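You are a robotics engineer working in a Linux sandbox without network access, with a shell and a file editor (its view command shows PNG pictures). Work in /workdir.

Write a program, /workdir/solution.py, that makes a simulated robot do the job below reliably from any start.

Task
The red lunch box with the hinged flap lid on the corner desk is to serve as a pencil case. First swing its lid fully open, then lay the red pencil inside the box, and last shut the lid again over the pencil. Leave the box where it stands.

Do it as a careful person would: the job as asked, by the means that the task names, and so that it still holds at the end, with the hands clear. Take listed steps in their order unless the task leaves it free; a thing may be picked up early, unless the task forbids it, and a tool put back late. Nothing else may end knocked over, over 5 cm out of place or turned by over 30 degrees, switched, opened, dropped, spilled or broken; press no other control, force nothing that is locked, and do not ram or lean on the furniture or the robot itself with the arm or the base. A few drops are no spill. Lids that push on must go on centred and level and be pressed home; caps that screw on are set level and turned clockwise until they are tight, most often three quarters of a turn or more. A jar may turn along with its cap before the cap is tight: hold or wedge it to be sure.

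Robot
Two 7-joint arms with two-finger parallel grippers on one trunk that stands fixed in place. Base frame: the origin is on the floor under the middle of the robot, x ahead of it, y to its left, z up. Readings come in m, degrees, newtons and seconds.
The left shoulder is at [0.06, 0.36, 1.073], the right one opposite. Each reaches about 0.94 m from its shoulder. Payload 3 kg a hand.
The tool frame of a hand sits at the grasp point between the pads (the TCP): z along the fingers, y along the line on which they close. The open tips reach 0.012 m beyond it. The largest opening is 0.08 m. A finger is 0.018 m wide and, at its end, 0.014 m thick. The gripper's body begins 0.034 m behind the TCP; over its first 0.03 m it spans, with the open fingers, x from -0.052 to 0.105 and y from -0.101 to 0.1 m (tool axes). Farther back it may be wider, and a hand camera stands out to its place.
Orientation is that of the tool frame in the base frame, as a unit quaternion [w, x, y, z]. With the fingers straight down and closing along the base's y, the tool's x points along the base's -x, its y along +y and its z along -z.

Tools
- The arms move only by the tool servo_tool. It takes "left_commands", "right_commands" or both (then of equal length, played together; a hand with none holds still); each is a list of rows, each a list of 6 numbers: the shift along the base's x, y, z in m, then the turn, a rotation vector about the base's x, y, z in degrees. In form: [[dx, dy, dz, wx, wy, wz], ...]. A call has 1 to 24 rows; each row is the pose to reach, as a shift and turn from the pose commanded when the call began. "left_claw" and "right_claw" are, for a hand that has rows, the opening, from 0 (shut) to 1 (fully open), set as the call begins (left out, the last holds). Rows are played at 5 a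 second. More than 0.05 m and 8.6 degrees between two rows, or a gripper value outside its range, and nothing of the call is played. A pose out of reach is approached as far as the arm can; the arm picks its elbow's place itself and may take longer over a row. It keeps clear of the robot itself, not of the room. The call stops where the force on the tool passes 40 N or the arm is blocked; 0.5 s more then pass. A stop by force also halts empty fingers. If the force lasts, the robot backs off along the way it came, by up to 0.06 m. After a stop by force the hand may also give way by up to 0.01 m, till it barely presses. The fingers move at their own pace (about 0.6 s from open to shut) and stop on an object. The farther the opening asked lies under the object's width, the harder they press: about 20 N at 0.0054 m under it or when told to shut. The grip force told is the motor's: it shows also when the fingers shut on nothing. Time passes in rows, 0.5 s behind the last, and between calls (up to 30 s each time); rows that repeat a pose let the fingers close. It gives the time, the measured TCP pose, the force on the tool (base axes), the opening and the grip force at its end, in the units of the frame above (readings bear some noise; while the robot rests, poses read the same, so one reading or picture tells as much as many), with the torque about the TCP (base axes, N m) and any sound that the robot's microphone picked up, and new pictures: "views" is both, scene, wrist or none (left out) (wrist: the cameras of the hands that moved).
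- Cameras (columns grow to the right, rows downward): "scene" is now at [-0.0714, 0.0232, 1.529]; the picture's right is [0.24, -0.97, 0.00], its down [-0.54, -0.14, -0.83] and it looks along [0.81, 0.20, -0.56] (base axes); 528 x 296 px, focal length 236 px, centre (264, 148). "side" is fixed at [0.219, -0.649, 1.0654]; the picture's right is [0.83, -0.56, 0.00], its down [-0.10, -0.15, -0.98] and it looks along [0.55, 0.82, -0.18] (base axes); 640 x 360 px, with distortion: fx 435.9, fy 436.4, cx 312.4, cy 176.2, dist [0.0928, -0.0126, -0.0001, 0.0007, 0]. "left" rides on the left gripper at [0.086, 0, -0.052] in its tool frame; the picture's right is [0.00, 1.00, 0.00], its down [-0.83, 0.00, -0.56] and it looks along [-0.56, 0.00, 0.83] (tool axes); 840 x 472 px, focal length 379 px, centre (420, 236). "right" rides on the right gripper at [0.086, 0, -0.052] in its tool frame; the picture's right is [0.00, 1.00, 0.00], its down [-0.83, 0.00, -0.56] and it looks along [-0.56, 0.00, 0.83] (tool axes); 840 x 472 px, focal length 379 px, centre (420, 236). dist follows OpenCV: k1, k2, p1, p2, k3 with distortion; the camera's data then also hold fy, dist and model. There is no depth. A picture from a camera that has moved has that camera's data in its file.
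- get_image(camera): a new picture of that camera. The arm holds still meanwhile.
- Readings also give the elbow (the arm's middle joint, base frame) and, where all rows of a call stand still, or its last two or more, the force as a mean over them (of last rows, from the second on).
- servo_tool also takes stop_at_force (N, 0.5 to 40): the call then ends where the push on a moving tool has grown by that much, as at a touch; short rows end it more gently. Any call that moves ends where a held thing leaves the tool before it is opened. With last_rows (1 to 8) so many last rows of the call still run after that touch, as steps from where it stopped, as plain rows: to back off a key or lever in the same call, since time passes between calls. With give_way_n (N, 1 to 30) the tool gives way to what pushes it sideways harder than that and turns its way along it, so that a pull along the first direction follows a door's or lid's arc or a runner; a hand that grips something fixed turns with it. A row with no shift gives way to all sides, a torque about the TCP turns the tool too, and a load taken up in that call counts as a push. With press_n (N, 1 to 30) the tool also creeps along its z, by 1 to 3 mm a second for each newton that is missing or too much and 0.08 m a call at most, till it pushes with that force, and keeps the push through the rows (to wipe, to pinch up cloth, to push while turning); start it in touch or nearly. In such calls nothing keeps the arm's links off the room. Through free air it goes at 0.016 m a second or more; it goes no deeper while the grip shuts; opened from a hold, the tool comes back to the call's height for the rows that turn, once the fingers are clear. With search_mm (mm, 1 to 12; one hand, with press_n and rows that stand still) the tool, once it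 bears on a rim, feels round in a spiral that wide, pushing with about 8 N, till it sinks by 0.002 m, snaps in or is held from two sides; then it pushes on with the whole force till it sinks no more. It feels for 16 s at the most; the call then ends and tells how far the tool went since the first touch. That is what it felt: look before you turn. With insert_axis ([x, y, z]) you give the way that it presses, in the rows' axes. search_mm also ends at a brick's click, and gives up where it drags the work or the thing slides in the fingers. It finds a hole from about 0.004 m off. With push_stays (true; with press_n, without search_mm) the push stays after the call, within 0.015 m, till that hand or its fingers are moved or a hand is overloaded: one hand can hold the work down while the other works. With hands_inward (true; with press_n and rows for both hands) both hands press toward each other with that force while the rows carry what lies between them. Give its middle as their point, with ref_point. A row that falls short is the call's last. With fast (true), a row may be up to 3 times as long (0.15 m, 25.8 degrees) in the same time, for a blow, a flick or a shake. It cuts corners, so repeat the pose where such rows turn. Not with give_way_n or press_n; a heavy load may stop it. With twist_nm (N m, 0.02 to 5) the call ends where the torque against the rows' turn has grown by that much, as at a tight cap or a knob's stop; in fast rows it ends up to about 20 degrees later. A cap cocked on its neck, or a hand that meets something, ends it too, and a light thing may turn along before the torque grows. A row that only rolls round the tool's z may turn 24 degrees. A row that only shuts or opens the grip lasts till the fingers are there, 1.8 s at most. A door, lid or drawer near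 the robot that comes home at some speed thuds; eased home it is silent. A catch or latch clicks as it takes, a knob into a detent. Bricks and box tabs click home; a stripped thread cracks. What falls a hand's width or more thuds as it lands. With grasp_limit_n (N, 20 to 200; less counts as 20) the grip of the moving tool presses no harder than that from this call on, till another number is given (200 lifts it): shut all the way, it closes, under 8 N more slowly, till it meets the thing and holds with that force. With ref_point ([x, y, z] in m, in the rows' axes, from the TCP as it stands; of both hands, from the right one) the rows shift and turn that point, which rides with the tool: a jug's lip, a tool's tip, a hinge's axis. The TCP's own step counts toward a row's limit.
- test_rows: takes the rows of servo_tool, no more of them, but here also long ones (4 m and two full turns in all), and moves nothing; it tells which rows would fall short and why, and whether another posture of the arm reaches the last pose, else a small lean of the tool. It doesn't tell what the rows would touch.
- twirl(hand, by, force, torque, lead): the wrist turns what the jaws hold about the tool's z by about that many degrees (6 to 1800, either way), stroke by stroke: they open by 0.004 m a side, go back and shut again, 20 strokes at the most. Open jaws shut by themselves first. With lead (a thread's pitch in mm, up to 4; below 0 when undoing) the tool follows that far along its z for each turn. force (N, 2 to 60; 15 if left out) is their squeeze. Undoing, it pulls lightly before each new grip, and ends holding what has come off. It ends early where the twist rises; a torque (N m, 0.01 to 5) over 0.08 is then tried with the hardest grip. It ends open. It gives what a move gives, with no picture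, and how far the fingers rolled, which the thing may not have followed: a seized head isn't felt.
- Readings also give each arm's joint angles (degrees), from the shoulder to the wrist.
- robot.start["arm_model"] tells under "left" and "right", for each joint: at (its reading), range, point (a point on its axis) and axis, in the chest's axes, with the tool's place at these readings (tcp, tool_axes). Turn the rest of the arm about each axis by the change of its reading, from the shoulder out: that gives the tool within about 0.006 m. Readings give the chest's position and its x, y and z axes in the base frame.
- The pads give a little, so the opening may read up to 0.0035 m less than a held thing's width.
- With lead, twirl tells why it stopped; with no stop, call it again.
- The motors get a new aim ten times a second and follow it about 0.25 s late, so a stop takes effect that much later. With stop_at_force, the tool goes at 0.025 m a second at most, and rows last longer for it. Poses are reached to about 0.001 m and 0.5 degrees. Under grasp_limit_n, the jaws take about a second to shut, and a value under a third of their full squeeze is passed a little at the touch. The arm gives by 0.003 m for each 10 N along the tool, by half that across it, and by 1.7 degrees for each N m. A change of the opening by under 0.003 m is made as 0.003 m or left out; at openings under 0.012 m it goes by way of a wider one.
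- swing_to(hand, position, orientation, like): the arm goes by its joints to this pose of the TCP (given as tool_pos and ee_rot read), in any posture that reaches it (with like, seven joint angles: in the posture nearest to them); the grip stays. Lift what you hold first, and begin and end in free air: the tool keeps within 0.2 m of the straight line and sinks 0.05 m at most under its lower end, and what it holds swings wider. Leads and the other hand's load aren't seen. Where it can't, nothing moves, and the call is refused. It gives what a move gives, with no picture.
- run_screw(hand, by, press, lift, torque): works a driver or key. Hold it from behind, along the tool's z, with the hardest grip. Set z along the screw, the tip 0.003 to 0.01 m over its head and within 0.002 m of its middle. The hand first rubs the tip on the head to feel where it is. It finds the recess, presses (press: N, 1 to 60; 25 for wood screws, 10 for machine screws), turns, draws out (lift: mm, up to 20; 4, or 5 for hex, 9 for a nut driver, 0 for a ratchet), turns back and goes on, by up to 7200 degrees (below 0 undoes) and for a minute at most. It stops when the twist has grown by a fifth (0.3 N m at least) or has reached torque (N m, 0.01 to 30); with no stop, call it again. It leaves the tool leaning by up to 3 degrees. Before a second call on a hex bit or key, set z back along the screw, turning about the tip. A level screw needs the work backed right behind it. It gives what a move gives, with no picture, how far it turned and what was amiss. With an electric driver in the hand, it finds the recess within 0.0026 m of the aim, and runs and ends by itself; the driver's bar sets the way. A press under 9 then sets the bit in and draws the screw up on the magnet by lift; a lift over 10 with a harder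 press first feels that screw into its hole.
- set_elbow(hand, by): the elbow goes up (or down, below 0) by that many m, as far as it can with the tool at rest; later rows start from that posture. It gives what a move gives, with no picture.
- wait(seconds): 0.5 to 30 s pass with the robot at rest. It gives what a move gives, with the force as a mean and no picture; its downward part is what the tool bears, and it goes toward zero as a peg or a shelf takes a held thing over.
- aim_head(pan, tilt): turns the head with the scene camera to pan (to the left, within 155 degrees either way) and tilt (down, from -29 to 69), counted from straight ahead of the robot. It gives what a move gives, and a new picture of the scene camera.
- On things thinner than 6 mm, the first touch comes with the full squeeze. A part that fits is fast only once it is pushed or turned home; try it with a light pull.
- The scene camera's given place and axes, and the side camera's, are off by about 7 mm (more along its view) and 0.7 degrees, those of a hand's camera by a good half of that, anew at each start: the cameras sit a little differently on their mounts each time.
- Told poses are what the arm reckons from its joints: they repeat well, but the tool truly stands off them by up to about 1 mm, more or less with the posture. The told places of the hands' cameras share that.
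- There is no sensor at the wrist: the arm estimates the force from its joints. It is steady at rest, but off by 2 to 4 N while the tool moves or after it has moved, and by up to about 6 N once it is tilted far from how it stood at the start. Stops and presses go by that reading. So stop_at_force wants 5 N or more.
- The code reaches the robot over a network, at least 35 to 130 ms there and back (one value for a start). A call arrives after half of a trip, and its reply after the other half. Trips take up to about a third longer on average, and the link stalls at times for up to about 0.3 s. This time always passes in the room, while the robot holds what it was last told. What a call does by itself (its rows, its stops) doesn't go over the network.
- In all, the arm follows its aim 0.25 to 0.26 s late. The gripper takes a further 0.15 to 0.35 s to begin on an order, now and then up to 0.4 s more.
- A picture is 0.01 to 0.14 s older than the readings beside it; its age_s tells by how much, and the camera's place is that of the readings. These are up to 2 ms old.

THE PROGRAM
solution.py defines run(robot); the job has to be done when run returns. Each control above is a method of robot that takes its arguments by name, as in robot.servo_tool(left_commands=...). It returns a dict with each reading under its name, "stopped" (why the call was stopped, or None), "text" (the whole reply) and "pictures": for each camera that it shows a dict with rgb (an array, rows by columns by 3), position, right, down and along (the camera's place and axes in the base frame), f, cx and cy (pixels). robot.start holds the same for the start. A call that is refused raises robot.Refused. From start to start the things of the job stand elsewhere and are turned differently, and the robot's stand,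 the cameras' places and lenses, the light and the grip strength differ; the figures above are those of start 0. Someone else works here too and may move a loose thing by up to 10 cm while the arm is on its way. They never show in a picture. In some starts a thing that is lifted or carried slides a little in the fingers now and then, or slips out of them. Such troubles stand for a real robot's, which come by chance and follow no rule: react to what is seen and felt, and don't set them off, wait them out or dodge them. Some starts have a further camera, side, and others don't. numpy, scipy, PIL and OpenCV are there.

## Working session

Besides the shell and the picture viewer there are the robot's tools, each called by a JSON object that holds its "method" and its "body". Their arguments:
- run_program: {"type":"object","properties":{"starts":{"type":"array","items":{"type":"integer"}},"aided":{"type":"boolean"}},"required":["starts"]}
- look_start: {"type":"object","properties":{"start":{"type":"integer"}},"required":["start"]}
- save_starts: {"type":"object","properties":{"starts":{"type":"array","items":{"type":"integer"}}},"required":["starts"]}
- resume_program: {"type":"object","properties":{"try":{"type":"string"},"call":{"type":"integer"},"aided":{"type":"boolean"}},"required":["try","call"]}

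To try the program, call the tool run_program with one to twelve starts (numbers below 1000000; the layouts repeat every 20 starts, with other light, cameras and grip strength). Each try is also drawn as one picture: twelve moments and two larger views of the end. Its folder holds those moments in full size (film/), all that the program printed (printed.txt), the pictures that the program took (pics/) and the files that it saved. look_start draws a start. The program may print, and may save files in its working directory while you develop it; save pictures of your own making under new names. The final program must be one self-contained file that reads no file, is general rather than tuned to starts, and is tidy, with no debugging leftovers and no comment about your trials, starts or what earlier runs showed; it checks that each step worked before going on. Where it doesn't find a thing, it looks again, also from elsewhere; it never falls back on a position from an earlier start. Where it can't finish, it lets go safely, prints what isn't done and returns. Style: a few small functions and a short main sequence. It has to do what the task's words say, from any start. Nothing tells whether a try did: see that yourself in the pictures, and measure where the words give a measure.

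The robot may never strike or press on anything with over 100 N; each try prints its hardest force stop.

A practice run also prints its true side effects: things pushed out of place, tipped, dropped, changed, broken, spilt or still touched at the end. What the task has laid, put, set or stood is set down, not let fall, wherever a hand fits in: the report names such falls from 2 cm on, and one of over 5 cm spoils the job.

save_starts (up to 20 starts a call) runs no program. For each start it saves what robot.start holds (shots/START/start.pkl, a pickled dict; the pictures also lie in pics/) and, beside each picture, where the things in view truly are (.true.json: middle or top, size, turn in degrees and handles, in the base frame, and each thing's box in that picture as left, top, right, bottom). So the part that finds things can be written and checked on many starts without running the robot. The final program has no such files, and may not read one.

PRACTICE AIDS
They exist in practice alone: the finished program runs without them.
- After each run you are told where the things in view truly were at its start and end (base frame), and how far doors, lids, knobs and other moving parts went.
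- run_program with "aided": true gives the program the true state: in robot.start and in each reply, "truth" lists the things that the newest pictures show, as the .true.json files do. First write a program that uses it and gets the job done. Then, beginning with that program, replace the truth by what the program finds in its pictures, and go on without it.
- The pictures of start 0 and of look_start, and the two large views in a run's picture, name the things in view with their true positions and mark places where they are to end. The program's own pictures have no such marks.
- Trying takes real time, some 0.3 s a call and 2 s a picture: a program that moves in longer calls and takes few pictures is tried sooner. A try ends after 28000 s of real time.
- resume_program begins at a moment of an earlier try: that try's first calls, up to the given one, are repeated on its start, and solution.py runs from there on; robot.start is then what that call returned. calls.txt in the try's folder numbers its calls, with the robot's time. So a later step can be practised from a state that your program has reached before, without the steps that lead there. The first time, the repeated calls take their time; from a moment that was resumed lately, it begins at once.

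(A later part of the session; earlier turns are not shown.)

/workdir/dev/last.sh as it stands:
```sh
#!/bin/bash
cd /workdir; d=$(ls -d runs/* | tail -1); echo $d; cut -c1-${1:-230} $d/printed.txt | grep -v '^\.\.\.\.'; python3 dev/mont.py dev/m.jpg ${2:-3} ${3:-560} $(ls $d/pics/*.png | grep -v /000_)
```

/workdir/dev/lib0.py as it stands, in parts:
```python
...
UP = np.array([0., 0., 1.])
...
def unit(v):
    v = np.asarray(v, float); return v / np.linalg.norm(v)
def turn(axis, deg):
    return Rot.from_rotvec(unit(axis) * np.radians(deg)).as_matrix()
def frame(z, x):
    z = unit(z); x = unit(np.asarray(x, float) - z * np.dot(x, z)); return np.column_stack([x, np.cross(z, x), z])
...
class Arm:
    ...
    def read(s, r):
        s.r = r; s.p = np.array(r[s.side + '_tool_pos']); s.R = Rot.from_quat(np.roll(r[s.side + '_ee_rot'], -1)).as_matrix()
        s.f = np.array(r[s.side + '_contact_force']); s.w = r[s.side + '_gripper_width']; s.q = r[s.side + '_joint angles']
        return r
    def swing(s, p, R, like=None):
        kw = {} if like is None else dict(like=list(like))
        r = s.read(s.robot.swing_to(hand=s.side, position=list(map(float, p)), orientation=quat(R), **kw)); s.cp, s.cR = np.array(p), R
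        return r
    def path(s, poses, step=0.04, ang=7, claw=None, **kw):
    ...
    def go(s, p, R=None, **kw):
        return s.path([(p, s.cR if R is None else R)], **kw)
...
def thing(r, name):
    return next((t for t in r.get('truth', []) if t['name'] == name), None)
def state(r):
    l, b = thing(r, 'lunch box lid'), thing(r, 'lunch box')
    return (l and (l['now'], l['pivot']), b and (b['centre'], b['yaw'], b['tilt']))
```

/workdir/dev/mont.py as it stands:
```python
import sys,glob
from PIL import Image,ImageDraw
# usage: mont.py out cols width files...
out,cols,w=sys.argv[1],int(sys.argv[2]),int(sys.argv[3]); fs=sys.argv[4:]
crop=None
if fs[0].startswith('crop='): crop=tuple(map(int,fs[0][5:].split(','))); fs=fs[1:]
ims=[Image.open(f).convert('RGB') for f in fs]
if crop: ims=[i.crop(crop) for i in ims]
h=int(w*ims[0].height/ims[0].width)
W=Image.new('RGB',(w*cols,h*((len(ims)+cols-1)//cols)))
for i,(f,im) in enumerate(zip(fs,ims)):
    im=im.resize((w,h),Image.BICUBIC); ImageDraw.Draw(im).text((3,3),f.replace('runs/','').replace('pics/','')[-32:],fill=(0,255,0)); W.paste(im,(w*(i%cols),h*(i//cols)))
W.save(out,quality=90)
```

{"method": "resume_program", "body": {"try": "010_start19", "call": 18, "aided": true}}

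```text
start 19: the program ran to its end; ended at 39 s after 15 calls; force stops 1, the hardest at 40 N; side effects: lunch box is still touched; lunch box lid is still touched; fleece is still touched; picture: runs/011_start19/film.png
truly, at the start (base frame, m): lunch box lid middle [0.695, -0.105, 0.797], turned to -0.0 degrees (shut 0.0, open 105.0); pencil middle [0.551, 0.116, 0.734], turned -130.0 degrees; fleece wrap middle [0.77, -0.461, 0.79], its own corners [[1.067, -0.541, 0.765], [0.585, -0.187, 0.658], [0.689, -0.447, 0.42], [0.968, -0.583, 0.594]], 17% lying open; mug cover middle [0.865, 0.179, 0.834], turned 0.0 degrees; lunch box middle [0.698, -0.105, 0.752], turned -91.0 degrees; circuit sketch middle [0.607, 0.164, 0.73], its own corners [[0.499, 0.182, 0.73], [0.581, 0.058, 0.73], [0.714, 0.146, 0.73], [0.633, 0.27, 0.73]], 100% lying open; timing sketch middle [0.662, -0.068, 0.73], its own corners [[0.641, -0.221, 0.73], [0.791, -0.152, 0.73], [0.682, 0.084, 0.73], [0.532, 0.015, 0.731]], 100% lying open; mug middle [0.847, 0.182, 0.773], turned 170.0 degrees; memory card box middle [0.719, 0.331, 0.741], turned 20.0 degrees; silver first monitor middle [0.975, 0.389, 1.245], turned to 0.0 degrees (shut 0.0, open 25.0); test wire middle [0.834, 0.184, 0.731]; coaster middle [0.719, 0.331, 0.732], turned 0.0 degrees; pen middle [0.871, -0.2, 0.734], turned 0.0 degrees
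truly, at the end (base frame, m): lunch box lid middle [0.696, -0.133, 0.8], turned to 0.0 degrees (shut 0.0, open 105.0); pencil middle [0.551, 0.116, 0.734], turned -130.0 degrees; timing sketch middle [0.662, -0.068, 0.73], its own corners [[0.641, -0.221, 0.73], [0.791, -0.152, 0.73], [0.682, 0.084, 0.73], [0.533, 0.015, 0.731]], 100% lying open; lunch box middle [0.699, -0.131, 0.755], turned -92.0 degrees; pen middle [0.871, -0.2, 0.734], turned 0.0 degrees; circuit sketch middle [0.607, 0.164, 0.73], its own corners [[0.499, 0.182, 0.73], [0.581, 0.058, 0.73], [0.714, 0.146, 0.73], [0.633, 0.27, 0.73]], 100% lying open; fleece wrap middle [0.77, -0.462, 0.79], its own corners [[1.067, -0.541, 0.765], [0.585, -0.187, 0.658], [0.689, -0.448, 0.42], [0.968, -0.583, 0.594]], 17% lying open; test wire middle [0.834, 0.184, 0.731]; mug middle [0.847, 0.182, 0.773], turned 170.0 degrees; mug cover middle [0.865, 0.179, 0.834], turned 0.0 degrees; memory card box middle [0.719, 0.331, 0.741], turned 20.0 degrees; coaster middle [0.719, 0.331, 0.732], turned 0.0 degrees; office chair seat middle [0.915, -0.376, 0.556], turned to -0.0 degrees (shut 0.0, open 360.0)
truly, parts that move: lunch box lid turns from 0 (shut) to 105 (open) degrees: -0 at the start, -0 to -0 on the way, 0 at the end; silver first monitor turns from 0 (shut) to 25 (open) degrees: 0 at the start, 0 to 0 on the way, 0 at the end; office chair seat turns from 0 (shut) to 360 (open) degrees: -0 at the start, -0 to -0 on the way, -0 at the end
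 -0.125, 0.781]]) ([0.699, -0.128, 0.752], -92.0, 0) []
push 6 L [ 0.6946 -0.0099  0.777 ] [1.4 9.3 2.1] R -0.2437 [-0.6 -6.8  0.7] W 233.8 (0.0, [[0.626, -0.127, 0.781]]) ([0.698, -0.129, 0.752], -92.0, 0) []
push 7 L [ 0.6954 -0.0122  0.777 ] [ 0.8 12.9  2.1] R -0.2458 [-1.1 -9.8  1.5] W 233.6 (0.0, [[0.627, -0.129, 0.781]]) ([0.699, -0.132, 0.752], -92.0, 0) []
up 0 L [ 0.6957 -0.0123  0.7775] [ 0.9 12.3  0.1] R -0.2458 [ -1.2 -10.    1.6] W 233.5 (0.0, [[0.627, -0.129, 0.781]]) ([0.699, -0.132, 0.752], -92.0, 0) []
up 1 L [ 0.6954 -0.0124  0.7788] [ 1.  12.1 -0.9] R -0.2461 [ -1.2 -10.6   1.6] W 233.7 (0.0, [[0.627, -0.129, 0.782]]) ([0.699, -0.132, 0.752], -92.0, 1) []
up 2 L [ 0.695  -0.0127  0.7813] [ 0.9 12.1 -1.1] R -0.2465 [ -1.3 -10.9   1.5] W 233.8 (0.0, [[0.627, -0.129, 0.783]]) ([0.699, -0.132, 0.754], -92.0, 1) []
up 3 L [ 0.6949 -0.0122  0.7834] [ 0.6 11.3 -1.7] R -0.2464 [ -1.2 -10.8   1.3] W 234.2 (0.0, [[0.627, -0.129, 0.784]]) ([0.699, -0.131, 0.755], -92.0, 2) []
.........................................................................................................................................................................................................................................................................................................................................................................................................................................................................................................................................................................................................................................................................................................................................................................................................................................................................................................................................................................................................................................................................................................................................................................................................................................................................................................................................................................................................................................................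...................................................................................................
```

```bash
/workdir/dev/last.sh 200 2 700 2>/dev/null
```

```text
runs/011_start19
0 L [0.6903 0.0016 0.7762] [ 2.2 15.1  6.5] R -0.2328 [  0.3 -11.9   1.1] W 234.4 (0.0, [[0.626, -0.116, 0.781]]) ([0.698, -0.118, 0.752], -92.0, 0) []
push 0 L [ 6.915e-01 -3.000e-04  7.766e-01] [ 1.4 19.6  7.2] R -0.2343 [  0.4 -14.4   1.4] W 234.0 (0.0, [[0.626, -0.117, 0.781]]) ([0.698, -0.12, 0.752], -92.0, 0) []
push 1 L [ 0.6916 -0.002   0.7766] [ 0.5 22.1  7.8] R -0.2359 [  0.3 -16.6   2.2] W 233.9 (0.0, [[0.626, -0.119, 0.781]]) ([0.698, -0.121, 0.752], -92.0, 0) []
push 2 L [ 0.6928 -0.0041  0.7767] [ 1.2 24.9  7.9] R -0.2382 [ -0.3 -20.1   3.4] W 234.1 (0.0, [[0.627, -0.121, 0.781]]) ([0.699, -0.124, 0.752], -92.0, 0) []
push 3 L [ 0.6937 -0.0061  0.7766] [ 1.9 27.7  7.7] R -0.24 [ -0.7 -23.    3.9] W 233.9 (0.0, [[0.628, -0.123, 0.781]]) ([0.7, -0.126, 0.752], -92.0, 0) []
push 4 L [ 0.6941 -0.006   0.7769] [1.2 1.  0.2] R -0.2405 [-0.7 -1.3 -0.5] W 234.5 (-0.0, [[0.626, -0.125, 0.781]]) ([0.698, -0.126, 0.752], -91.0, 0) []
push 5 L [ 0.6946 -0.0079  0.7768] [1.  5.9 2.1] R -0.2419 [-0.6 -4.1 -0.1] W 234.0 (-0.0, [[0.627, -0.125, 0.781]]) ([0.699, -0.128, 0.752], -92.0, 0) []
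push 6 L [ 0.6946 -0.0099  0.777 ] [1.4 9.3 2.1] R -0.2437 [-0.6 -6.8  0.7] W 233.8 (0.0, [[0.626, -0.127, 0.781]]) ([0.698, -0.129, 0.752], -92.0, 0) []
push 7 L [ 0.6954 -0.0122  0.777 ] [ 0.8 12.9  2.1] R -0.2458 [-1.1 -9.8  1.5] W 233.6 (0.0, [[0.627, -0.129, 0.781]]) ([0.699, -0.132, 0.752], -92.0, 0) []
up 0 L [ 0.6957 -0.0123  0.7775] [ 0.9 12.3  0.1] R -0.2458 [ -1.2 -10.    1.6] W 233.5 (0.0, [[0.627, -0.129, 0.781]]) ([0.699, -0.132, 0.752], -92.0, 0) []
up 1 L [ 0.6954 -0.0124  0.7788] [ 1.  12.1 -0.9] R -0.2461 [ -1.2 -10.6   1.6] W 233.7 (0.0, [[0.627, -0.129, 0.782]]) ([0.699, -0.132, 0.752], -92.0, 1) []
up 2 L [ 0.695  -0.0127  0.7813] [ 0.9 12.1 -1.1] R -0.2465 [ -1.3 -10.9   1.5] W 233.8 (0.0, [[0.627, -0.129, 0.783]]) ([0.699, -0.132, 0.754], -92.0, 1) []
up 3 L [ 0.6949 -0.0122  0.7834] [ 0.6 11.3 -1.7] R -0.2464 [ -1.2 -10.8   1.3] W 234.2 (0.0, [[0.627, -0.129, 0.784]]) ([0.699, -0.131, 0.755], -92.0, 2) []
```

```bash
cd /workdir; cat > dev/e10.py <<'E'
def run(robot):
    L, A = Arm(robot, 'left'), Arm(robot, 'right')
    lid = thing(robot.start, 'lunch box lid')
    piv = np.array(lid['pivot']); h = np.array(lid['handles'][0]); n = unit((h - piv) * [1, 1, 0]); a = np.cross(UP, n)
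    ax = np.cross(n, UP)
    def tilted(u, deg): return frame(u * np.sin(np.radians(deg)) - UP * np.cos(np.radians(deg)), UP)
    def say(t, r):
        L.read(r); A.read(r); s = state(r)
        print(t, 'L', L.p, L.f, 'R', A.p, A.f, A.w, s[0] and s[0][0], s[1], [l for l in r['text'].split('\n') if 'click' in l or 'thud' in l])
    R0 = turn(ax, -10) @ frame(-UP, n)
    p0 = h + n * .005 + UP * .001
    A.go(p0 + n * .01 + UP * .1, R0)
    A.go(p0 + n * .01, R0, step=.02)
    A.go(p0, R0, step=.003)
    say('grip', A.path([(p0, R0)] * 6, claw=0, grasp_limit_n=200))
    q = piv + n * .085 - a * .120; q[2] = .783
    L.go(L.p * [1, 1, 0] + [-.1, 0, .98], claw=0)
    L.swing(q - a * .07 + UP * .1, tilted(a, 45))
    say('near', L.go(q - a * .015, step=.02))
    q = q + a * .008
    say('press', L.go(q, step=.002))
    for d in (.004, .008, .012, .015):
        say('down %s' % d, L.go(q - UP * d, step=.002))
    def pose(d): T = turn(ax, d); return piv + T @ (p0 - piv), T @ R0
    for d in (.4, .8, 1.2, 1.6, 2, 2.5, 3, 4, 6, 9, 14, 20):
        say('open %s' % d, A.path([pose(d)], step=.004, ang=2))
    robot.get_image(camera='left'); robot.get_image(camera='right')
    say('release', A.path([pose(20)] * 6, claw=1))
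    say('back', A.go(A.cp + n * .04, views='wrist'))
    print('.' * 1500)
E
cat dev/lib0.py dev/e10.py > solution.py
```

```text
(no output)
```

{"method": "run_program", "body": {"starts": [19], "aided": true}}

```text
start 19: the program ran to its end; ended at 37 s after 28 calls; force stops 0; side effects: none; picture: runs/012_start19/film.png
truly, at the start (base frame, m): lunch box lid middle [0.695, -0.105, 0.797], turned to -0.0 degrees (shut 0.0, open 105.0); pencil middle [0.551, 0.116, 0.734], turned -130.0 degrees; fleece wrap middle [0.77, -0.461, 0.79], its own corners [[1.067, -0.541, 0.765], [0.585, -0.187, 0.658], [0.689, -0.447, 0.42], [0.968, -0.583, 0.594]], 17% lying open; mug cover middle [0.865, 0.179, 0.834], turned 0.0 degrees; lunch box middle [0.698, -0.105, 0.752], turned -91.0 degrees; circuit sketch middle [0.607, 0.164, 0.73], its own corners [[0.499, 0.182, 0.73], [0.581, 0.058, 0.73], [0.714, 0.146, 0.73], [0.633, 0.27, 0.73]], 100% lying open; timing sketch middle [0.662, -0.068, 0.73], its own corners [[0.641, -0.221, 0.73], [0.791, -0.152, 0.73], [0.682, 0.084, 0.73], [0.532, 0.015, 0.731]], 100% lying open; mug middle [0.847, 0.182, 0.773], turned 170.0 degrees; memory card box middle [0.719, 0.331, 0.741], turned 20.0 degrees; silver first monitor middle [0.975, 0.389, 1.245], turned to 0.0 degrees (shut 0.0, open 25.0); test wire middle [0.834, 0.184, 0.731]; coaster middle [0.719, 0.331, 0.732], turned 0.0 degrees; pen middle [0.871, -0.2, 0.734], turned 0.0 degrees
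truly, at the end (base frame, m): lunch box lid middle [0.716, -0.109, 0.797], turned to -0.0 degrees (shut 0.0, open 105.0); pencil middle [0.551, 0.116, 0.734], turned -130.0 degrees; timing sketch middle [0.664, -0.056, 0.73], its own corners [[0.627, -0.206, 0.73], [0.783, -0.153, 0.73], [0.7, 0.093, 0.73], [0.544, 0.041, 0.731]], 100% lying open; lunch box middle [0.719, -0.109, 0.752], turned -88.0 degrees; circuit sketch middle [0.607, 0.164, 0.73], its own corners [[0.499, 0.182, 0.73], [0.581, 0.058, 0.73], [0.714, 0.146, 0.73], [0.633, 0.27, 0.73]], 100% lying open; test wire middle [0.834, 0.184, 0.731]; mug middle [0.847, 0.182, 0.773], turned 170.0 degrees; mug cover middle [0.865, 0.179, 0.834], turned 0.0 degrees; pen middle [0.871, -0.2, 0.734], turned 0.0 degrees; memory card box middle [0.719, 0.331, 0.741], turned 20.0 degrees; coaster middle [0.719, 0.331, 0.732], turned 0.0 degrees; fleece wrap middle [0.77, -0.461, 0.79], its own corners [[1.067, -0.541, 0.765], [0.585, -0.187, 0.658], [0.689, -0.447, 0.42], [0.968, -0.583, 0.594]], 17% lying open
truly, parts that move: lunch box lid turns from 0 (shut) to 105 (open) degrees: -0 at the start, -0 to 0.1 on the way, -0 at the end; silver first monitor turns from 0 (shut) to 25 (open) degrees: 0 at the start, 0 to 0 on the way, 0 at the end
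 [ 3.7 -3.2 -9.4] 0.0696 0.1 ([0.7, -0.112, 0.755], -93.0, 2) []
open 6 L [0.6899 0.0097 0.7766] [-0.1  6.5 15.9] R [ 0.6216 -0.1054  0.7927] [ 0.3 -2.2 -8.7] 0.0696 0.1 ([0.701, -0.112, 0.759], -93.0, 4) []
open 9 L [0.6905 0.0098 0.7761] [ 1.4  5.9 15.2] R [ 0.6229 -0.1043  0.8017] [-0.6 -1.3 -8. ] 0.0696 0.1 ([0.701, -0.113, 0.765], -92.0, 8) []
   !! stopped in row 4 (right hand): the held thing left the tool; the comma []
open 14 L [0.6954 0.0194 0.7761] [ 5.3  5.7 20.7] R [ 0.6293 -0.1096  0.8206] [0.6 0.  0. ] 0.0 -0.0 ([0.715, -0.103, 0.755], -93.0, 2) []
open 20 L [0.6905 0.012  0.772 ] [ 0.4 -0.9  0.3] R [ 0.6307 -0.0991  0.8307] [-1.8 -0.4  0.2] 0.0 -0.0 ([0.719, -0.109, 0.752], -88.0, 0) []
release L [0.6905 0.012  0.7719] [ 0.4 -0.9  0.3] R [ 0.6306 -0.0991  0.8306] [-1.7 -0.6  0.1] 0.0795 -0.0 ([0.719, -0.109, 0.752], -88.0, 0) []
back L [0.6906 0.0119 0.7718] [ 0.3 -0.8  0.4] R [ 0.5905 -0.098   0.8302] [ 0.  -0.6 -0.7] 0.0795 -0.0 ([0.719, -0.109, 0.752], -88.0, 0) []
.........................................................................................................................................................................................................................................................................................................................................................................................................................................................................................................................................................................................................................................................................................................................................................................................................................................................................................................................................................................................................................................................................................................................................................................................................................................................................................................................................................................................................................................................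...................................................................................................
```

```bash
/workdir/dev/last.sh 220 2 700 2>/dev/null
```

```text
runs/012_start19
grip L [0.6472 0.1553 1.1164] [0.5 0.6 0. ] R [ 0.6205 -0.1024  0.7816] [-0.3  1.  -1. ] 0.0696 0.0 ([0.7, -0.105, 0.752], -92.0, 0) []
near L [0.6882 0.0307 0.783 ] [1.3 0.3 1.7] R [ 0.6211 -0.1026  0.7816] [-0.2  0.9 -0.5] 0.0696 0.0 ([0.701, -0.105, 0.752], -92.0, 0) []
press L [0.6882 0.0109 0.783 ] [2.  8.3 0.9] R [ 0.6215 -0.1049  0.7814] [-0.3 -5.  -1.1] 0.0696 -0.0 ([0.701, -0.109, 0.752], -92.0, 0) []
down 0.004 L [0.6882 0.0109 0.7792] [2.  8.4 2.3] R [ 0.6216 -0.1057  0.7813] [-0.6 -6.  -1.2] 0.0696 -0.0 ([0.701, -0.11, 0.752], -93.0, 0) []
down 0.008 L [0.6885 0.011  0.7765] [1.7 7.1 4.8] R [ 0.6217 -0.1053  0.7814] [-0.8 -4.2 -0.9] 0.0696 0.0 ([0.701, -0.109, 0.752], -93.0, 0) []
down 0.012 L [0.6892 0.0107 0.7761] [0.6 7.5 9.8] R [ 0.6216 -0.1054  0.7814] [-0.5 -4.3 -1. ] 0.0696 0.0 ([0.701, -0.109, 0.752], -93.0, 0) []
down 0.015 L [0.6894 0.0106 0.776 ] [-1.1  7.6 15.6] R [ 0.6217 -0.1054  0.7815] [ 0.1 -4.1 -0.8] 0.0696 0.0 ([0.701, -0.11, 0.752], -93.0, 0) []
open 0.4 L [0.6903 0.0103 0.776 ] [-0.3  7.  15.5] R [ 0.6216 -0.1054  0.7818] [ 1.1 -3.1 -0.8] 0.0696 0.0 ([0.701, -0.11, 0.752], -93.0, 0) []
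open 0.8 L [0.6902 0.0102 0.7759] [-0.8  7.2 16.1] R [ 0.6214 -0.1055  0.7823] [ 1.7 -2.6 -1.9] 0.0696 0.0 ([0.701, -0.11, 0.752], -93.0, 1) []
open 1.2 L [0.6903 0.0102 0.7759] [-1.3  6.7 16. ] R [ 0.6217 -0.1057  0.7824] [ 2.7 -2.2 -2.3] 0.0696 0.0 ([0.701, -0.11, 0.753], -93.0, 1) []
open 1.6 L [0.6902 0.01   0.776 ] [-0.1  5.5 15.3] R [ 0.6218 -0.1057  0.7834] [ 1.  -2.7 -4.3] 0.0696 0.1 ([0.701, -0.11, 0.753], -93.0, 1) []
open 2 L [0.6895 0.0094 0.7761] [-0.5  5.7 15.8] R [ 0.6214 -0.1064  0.7833] [ 2.8 -3.5 -6.3] 0.0696 0.1 ([0.701, -0.111, 0.753], -93.0, 1) []
open 2.5 L [0.6898 0.0096 0.7761] [ 0.3  5.8 15.5] R [ 0.6219 -0.1062  0.7841] [ 2.8 -3.  -7.5] 0.0696 0.1 ([0.701, -0.111, 0.754], -93.0, 1) []
open 3 L [0.6899 0.0099 0.7761] [ 0.2  6.3 15.3] R [ 0.6215 -0.1056  0.785 ] [ 2.9 -3.4 -7.8] 0.0696 0.1 ([0.701, -0.111, 0.754], -93.0, 2) []
open 4 L [0.6895 0.0092 0.7764] [-0.1  5.7 15.5] R [ 0.6211 -0.1064  0.7866] [ 3.7 -3.2 -9.4] 0.0696 0.1 ([0.7, -0.112, 0.755], -93.0, 2) []
open 6 L [0.6899 0.0097 0.7766] [-0.1  6.5 15.9] R [ 0.6216 -0.1054  0.7927] [ 0.3 -2.2 -8.7] 0.0696 0.1 ([0.701, -0.112, 0.759], -93.0, 4) []
open 9 L [0.6905 0.0098 0.7761] [ 1.4  5.9 15.2] R [ 0.6229 -0.1043  0.8017] [-0.6 -1.3 -8. ] 0.0696 0.1 ([0.701, -0.113, 0.765], -92.0, 8) []
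   !! stopped in row 4 (right hand): the held thing left the tool; the comma []
open 14 L [0.6954 0.0194 0.7761] [ 5.3  5.7 20.7] R [ 0.6293 -0.1096  0.8206] [0.6 0.  0. ] 0.0 -0.0 ([0.715, -0.103, 0.755], -93.0, 2) []
open 20 L [0.6905 0.012  0.772 ] [ 0.4 -0.9  0.3] R [ 0.6307 -0.0991  0.8307] [-1.8 -0.4  0.2] 0.0 -0.0 ([0.719, -0.109, 0.752], -88.0, 0) []
release L [0.6905 0.012  0.7719] [ 0.4 -0.9  0.3] R [ 0.6306 -0.0991  0.8306] [-1.7 -0.6  0.1] 0.0795 -0.0 ([0.719, -0.109, 0.752], -88.0, 0) []
back L [0.6906 0.0119 0.7718] [ 0.3 -0.8  0.4] R [ 0.5905 -0.098   0.8302] [ 0.  -0.6 -0.7] 0.0795 -0.0 ([0.719, -0.109, 0.752], -88.0, 0) []
```

```bash
cd /workdir; cat > dev/e11.py <<'E'
def run(robot):
    L, A = Arm(robot, 'left'), Arm(robot, 'right')
    lid = thing(robot.start, 'lunch box lid')
    piv = np.array(lid['pivot']); h = np.array(lid['handles'][0]); n = unit((h - piv) * [1, 1, 0]); a = -np.cross(UP, n)
    def tilted(u, deg): return frame(u * np.sin(np.radians(deg)) - UP * np.cos(np.radians(deg)), UP)
    def say(t, r):
        L.read(r); A.read(r); s = state(r)
        print(t, 'L', L.p, L.f, r['left_wrist_torque'], 'R', A.f, s[0] and s[0][0], s[1], [l for l in r['text'].split('\n') if 'click' in l or 'thud' in l])
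    s = piv - n * .012 + a * .02; s[2] = .797
    A.go(s - n * .015 + UP * .1, frame(-UP, -n), claw=0); A.go(s - n * .015, step=.02); say('stop', A.go(s, step=.003))
    W, TH = .012, 55
    R0 = tilted(-n, TH); sg = np.sign(R0[:, 1] @ a)
    tipA = np.array([.0095, sg * (W / 2 + .007), .0125])
    ax = np.cross(UP, a)
    def pose(dn, dz, roll):
        R = turn(ax, roll) @ R0
        P = piv + n * (.140 + dn) + a * .059; P[2] = .7742 + dz
        return P - R @ tipA, R
    L.go(L.p * [1, 1, 0] + [-.1, 0, .98], claw=W / .08)
    p, R = pose(.06, .08, -15); L.swing(p, R)
    say('near', L.path([pose(.015, .004, -15)], step=.02, views='wrist'))
    for dn in (0, -.005, -.01):
        say('press', L.path([pose(dn, .004, -15)], step=.002))
    for dz in (.001, -.002, -.005):
        say('down', L.path([pose(-.01, dz, -15)], step=.002))
    robot.get_image(camera='left')
    for roll in range(-10, 26, 3):
        say('roll %d' % roll, L.path([pose(-.01, -.005, roll)], step=.002, ang=1.5))
    robot.get_image(camera='left')
    say('back', L.path([pose(.03, .0, 23)], step=.005, views='wrist'))
    print('.' * 1500)
E
cat dev/lib0.py dev/e11.py > solution.py
```

```text
(no output)
```

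{"method": "run_program", "body": {"starts": [19], "aided": true}}

```text
start 19: the program ran to its end; ended at 41 s after 28 calls; force stops 0; side effects: none; picture: runs/013_start19/film.png
truly, at the start (base frame, m): lunch box lid middle [0.695, -0.105, 0.797], turned to -0.0 degrees (shut 0.0, open 105.0); pencil middle [0.551, 0.116, 0.734], turned -130.0 degrees; fleece wrap middle [0.77, -0.461, 0.79], its own corners [[1.067, -0.541, 0.765], [0.585, -0.187, 0.658], [0.689, -0.447, 0.42], [0.968, -0.583, 0.594]], 17% lying open; mug cover middle [0.865, 0.179, 0.834], turned 0.0 degrees; lunch box middle [0.698, -0.105, 0.752], turned -91.0 degrees; circuit sketch middle [0.607, 0.164, 0.73], its own corners [[0.499, 0.182, 0.73], [0.581, 0.058, 0.73], [0.714, 0.146, 0.73], [0.633, 0.27, 0.73]], 100% lying open; timing sketch middle [0.662, -0.068, 0.73], its own corners [[0.641, -0.221, 0.73], [0.791, -0.152, 0.73], [0.682, 0.084, 0.73], [0.532, 0.015, 0.731]], 100% lying open; mug middle [0.847, 0.182, 0.773], turned 170.0 degrees; memory card box middle [0.719, 0.331, 0.741], turned 20.0 degrees; silver first monitor middle [0.975, 0.389, 1.245], turned to 0.0 degrees (shut 0.0, open 25.0); test wire middle [0.834, 0.184, 0.731]; coaster middle [0.719, 0.331, 0.732], turned 0.0 degrees; pen middle [0.871, -0.2, 0.734], turned 0.0 degrees
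truly, at the end (base frame, m): lunch box lid middle [0.696, -0.105, 0.797], turned to -0.0 degrees (shut 0.0, open 105.0); pencil middle [0.551, 0.116, 0.734], turned -130.0 degrees; timing sketch middle [0.662, -0.07, 0.73], its own corners [[0.644, -0.222, 0.73], [0.793, -0.151, 0.73], [0.68, 0.083, 0.73], [0.531, 0.012, 0.731]], 100% lying open; lunch box middle [0.699, -0.105, 0.752], turned -93.0 degrees; pen middle [0.871, -0.2, 0.734], turned 0.0 degrees; circuit sketch middle [0.607, 0.164, 0.73], its own corners [[0.499, 0.182, 0.73], [0.581, 0.058, 0.73], [0.714, 0.146, 0.73], [0.633, 0.27, 0.73]], 100% lying open; mug middle [0.847, 0.182, 0.773], turned 170.0 degrees; mug cover middle [0.865, 0.179, 0.834], turned 0.0 degrees; test wire middle [0.834, 0.184, 0.731]; fleece wrap middle [0.77, -0.461, 0.79], its own corners [[1.067, -0.541, 0.765], [0.585, -0.187, 0.658], [0.689, -0.447, 0.42], [0.968, -0.583, 0.594]], 17% lying open; office chair seat middle [0.915, -0.376, 0.556], turned to -0.0 degrees (shut 0.0, open 360.0); memory card box middle [0.719, 0.331, 0.741], turned 20.0 degrees; coaster middle [0.719, 0.331, 0.732], turned 0.0 degrees; keyboard middle [1.175, 0.016, 0.741], turned 0.0 degrees
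truly, parts that move: lunch box lid turns from 0 (shut) to 105 (open) degrees: -0 at the start, -0 to -0 on the way, -0 at the end; silver first monitor turns from 0 (shut) to 25 (open) degrees: 0 at the start, 0 to 0 on the way, 0 at the end; office chair seat turns from 0 (shut) to 360 (open) degrees: -0 at the start, -0 to -0 on the way, -0 at the end
 [-0.04, 0.03, 0.02] R [1.6 0.6 0.9] -0.0 ([0.705, -0.105, 0.752], -94.0, 0) []
roll 8 L [ 0.6235 -0.0573  0.7707] [-2.  -1.1 -0.5] [0.1, 0.04, 0.01] R [2.1 0.6 0.9] 0.0 ([0.705, -0.105, 0.752], -93.0, 0) []
roll 11 L [ 0.6234 -0.0566  0.7711] [-2.1 -1.1 -1.3] [0.01, -0.1, 0.01] R [1.7 0.7 0.7] 0.0 ([0.705, -0.106, 0.753], -93.0, 1) []
roll 14 L [ 0.6235 -0.0568  0.7717] [-2.9 -1.  -0.6] [-0.14, -0.08, 0.06] R [1.8 0.5 1.1] 0.0 ([0.704, -0.106, 0.753], -93.0, 2) []
roll 17 L [ 0.6235 -0.0574  0.7722] [-4.7 -0.5 -0.3] [-0.04, -0.11, -0.16] R [2.2 0.6 0.8] 0.0 ([0.704, -0.106, 0.754], -93.0, 2) []
roll 20 L [ 0.6233 -0.0571  0.7733] [-4.1 -0.4 -0.5] [0.07, -0.14, -0.15] R [2.1 1.1 0.4] 0.0 ([0.704, -0.106, 0.755], -93.0, 3) []
roll 23 L [ 0.6235 -0.0567  0.7741] [-4.6 -0.9 -0.3] [0.05, -0.14, -0.04] R [1.7 0.8 0.1] -0.0 ([0.703, -0.105, 0.756], -93.0, 4) []
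back L [ 0.5847 -0.0549  0.779 ] [ 2.4 -2.1  0. ] [0.03, 0.04, 0.05] R [-1.6  0.7 -0.5] -0.0 ([0.699, -0.105, 0.752], -93.0, 0) []
............................................................................................................................................................................................................................................................................................................................................................................................................................................................................................................................................................................................................................................................................................................................................................................................................................................................................................................................................................................................................................................................................................................................................................................................................................................................................................................................................................................................................................................................................................................................................................
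```

```bash
/workdir/dev/last.sh 220 2 700 2>/dev/null
```

```text
runs/013_start19
stop L [0.6471 0.1552 1.1164] [ 0.3 -0.6  0. ] [0.05, 0.09, 0.03] R [-0.4  0.6 -0.7] -0.0 ([0.698, -0.105, 0.752], -91.0, 0) []
near L [ 0.5996 -0.0556  0.7747] [-0.8 -2.4  0.5] [-0.05, -0.18, 0.0] R [-1.2  0.5 -0.8] -0.0 ([0.698, -0.105, 0.752], -91.0, 0) []
press L [ 0.615  -0.0559  0.7736] [-1.  -2.3  0.3] [-0.01, -0.14, 0.14] R [-1.2  0.5 -0.8] -0.0 ([0.698, -0.105, 0.752], -91.0, 0) []
press L [ 0.6198 -0.0566  0.7739] [-1.  -2.5  0.7] [0.09, -0.14, 0.16] R [-1.2  0.7 -0.9] -0.0 ([0.701, -0.105, 0.752], -93.0, 0) []
press L [ 0.6237 -0.0563  0.7738] [-3.1 -1.9 -0.9] [0.03, -0.18, 0.12] R [ 0.4  0.5 -1.4] -0.0 ([0.704, -0.104, 0.752], -95.0, 0) []
down L [ 0.6243 -0.0562  0.7716] [-3.4 -1.6  0. ] [0.03, -0.1, 0.12] R [ 0.8  0.5 -0.6] -0.0 ([0.704, -0.104, 0.752], -95.0, 0) []
down L [ 0.6239 -0.0562  0.7685] [-1.5 -1.9  0.6] [0.05, 0.03, 0.15] R [ 0.3  1.  -0.5] -0.0 ([0.704, -0.104, 0.752], -94.0, 0) []
down L [ 0.6244 -0.0562  0.7648] [-0.5 -2.2  0.8] [0.06, 0.04, 0.11] R [ 0.   0.9 -0.6] -0.0 ([0.704, -0.104, 0.752], -94.0, 0) []
roll -10 L [ 0.6242 -0.0567  0.7664] [-0.6 -2.7  0.8] [0.02, -0.02, 0.17] R [0.3 0.6 0.4] -0.0 ([0.704, -0.104, 0.752], -94.0, 0) []
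roll -7 L [ 0.6246 -0.0569  0.7665] [-2.9 -1.2  0.5] [-0.01, -0.12, 0.01] R [1.7 0.5 0.2] -0.0 ([0.705, -0.105, 0.752], -94.0, 0) []
roll -4 L [ 0.624  -0.0569  0.7674] [-1.8 -0.7  0.9] [-0.01, -0.05, -0.01] R [ 0.8  0.8 -0.1] -0.0 ([0.704, -0.105, 0.752], -94.0, 0) []
roll -1 L [ 0.6243 -0.0572  0.7691] [-2.5 -1.2  0.1] [0.05, -0.08, 0.1] R [2.1 0.4 0.1] -0.0 ([0.705, -0.105, 0.752], -94.0, 0) []
roll 2 L [ 0.6243 -0.0567  0.769 ] [-3.  -1.7  0.1] [-0.05, 0.08, 0.03] R [2.6 0.5 0.8] -0.0 ([0.705, -0.105, 0.752], -94.0, 0) []
roll 5 L [ 0.6234 -0.057   0.7703] [-2.4 -1.3  0.5] [-0.04, 0.03, 0.02] R [1.6 0.6 0.9] -0.0 ([0.705, -0.105, 0.752], -94.0, 0) []
roll 8 L [ 0.6235 -0.0573  0.7707] [-2.  -1.1 -0.5] [0.1, 0.04, 0.01] R [2.1 0.6 0.9] 0.0 ([0.705, -0.105, 0.752], -93.0, 0) []
roll 11 L [ 0.6234 -0.0566  0.7711] [-2.1 -1.1 -1.3] [0.01, -0.1, 0.01] R [1.7 0.7 0.7] 0.0 ([0.705, -0.106, 0.753], -93.0, 1) []
roll 14 L [ 0.6235 -0.0568  0.7717] [-2.9 -1.  -0.6] [-0.14, -0.08, 0.06] R [1.8 0.5 1.1] 0.0 ([0.704, -0.106, 0.753], -93.0, 2) []
roll 17 L [ 0.6235 -0.0574  0.7722] [-4.7 -0.5 -0.3] [-0.04, -0.11, -0.16] R [2.2 0.6 0.8] 0.0 ([0.704, -0.106, 0.754], -93.0, 2) []
roll 20 L [ 0.6233 -0.0571  0.7733] [-4.1 -0.4 -0.5] [0.07, -0.14, -0.15] R [2.1 1.1 0.4] 0.0 ([0.704, -0.106, 0.755], -93.0, 3) []
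roll 23 L [ 0.6235 -0.0567  0.7741] [-4.6 -0.9 -0.3] [0.05, -0.14, -0.04] R [1.7 0.8 0.1] -0.0 ([0.703, -0.105, 0.756], -93.0, 4) []
back L [ 0.5847 -0.0549  0.779 ] [ 2.4 -2.1  0. ] [0.03, 0.04, 0.05] R [-1.6  0.7 -0.5] -0.0 ([0.699, -0.105, 0.752], -93.0, 0) []
```

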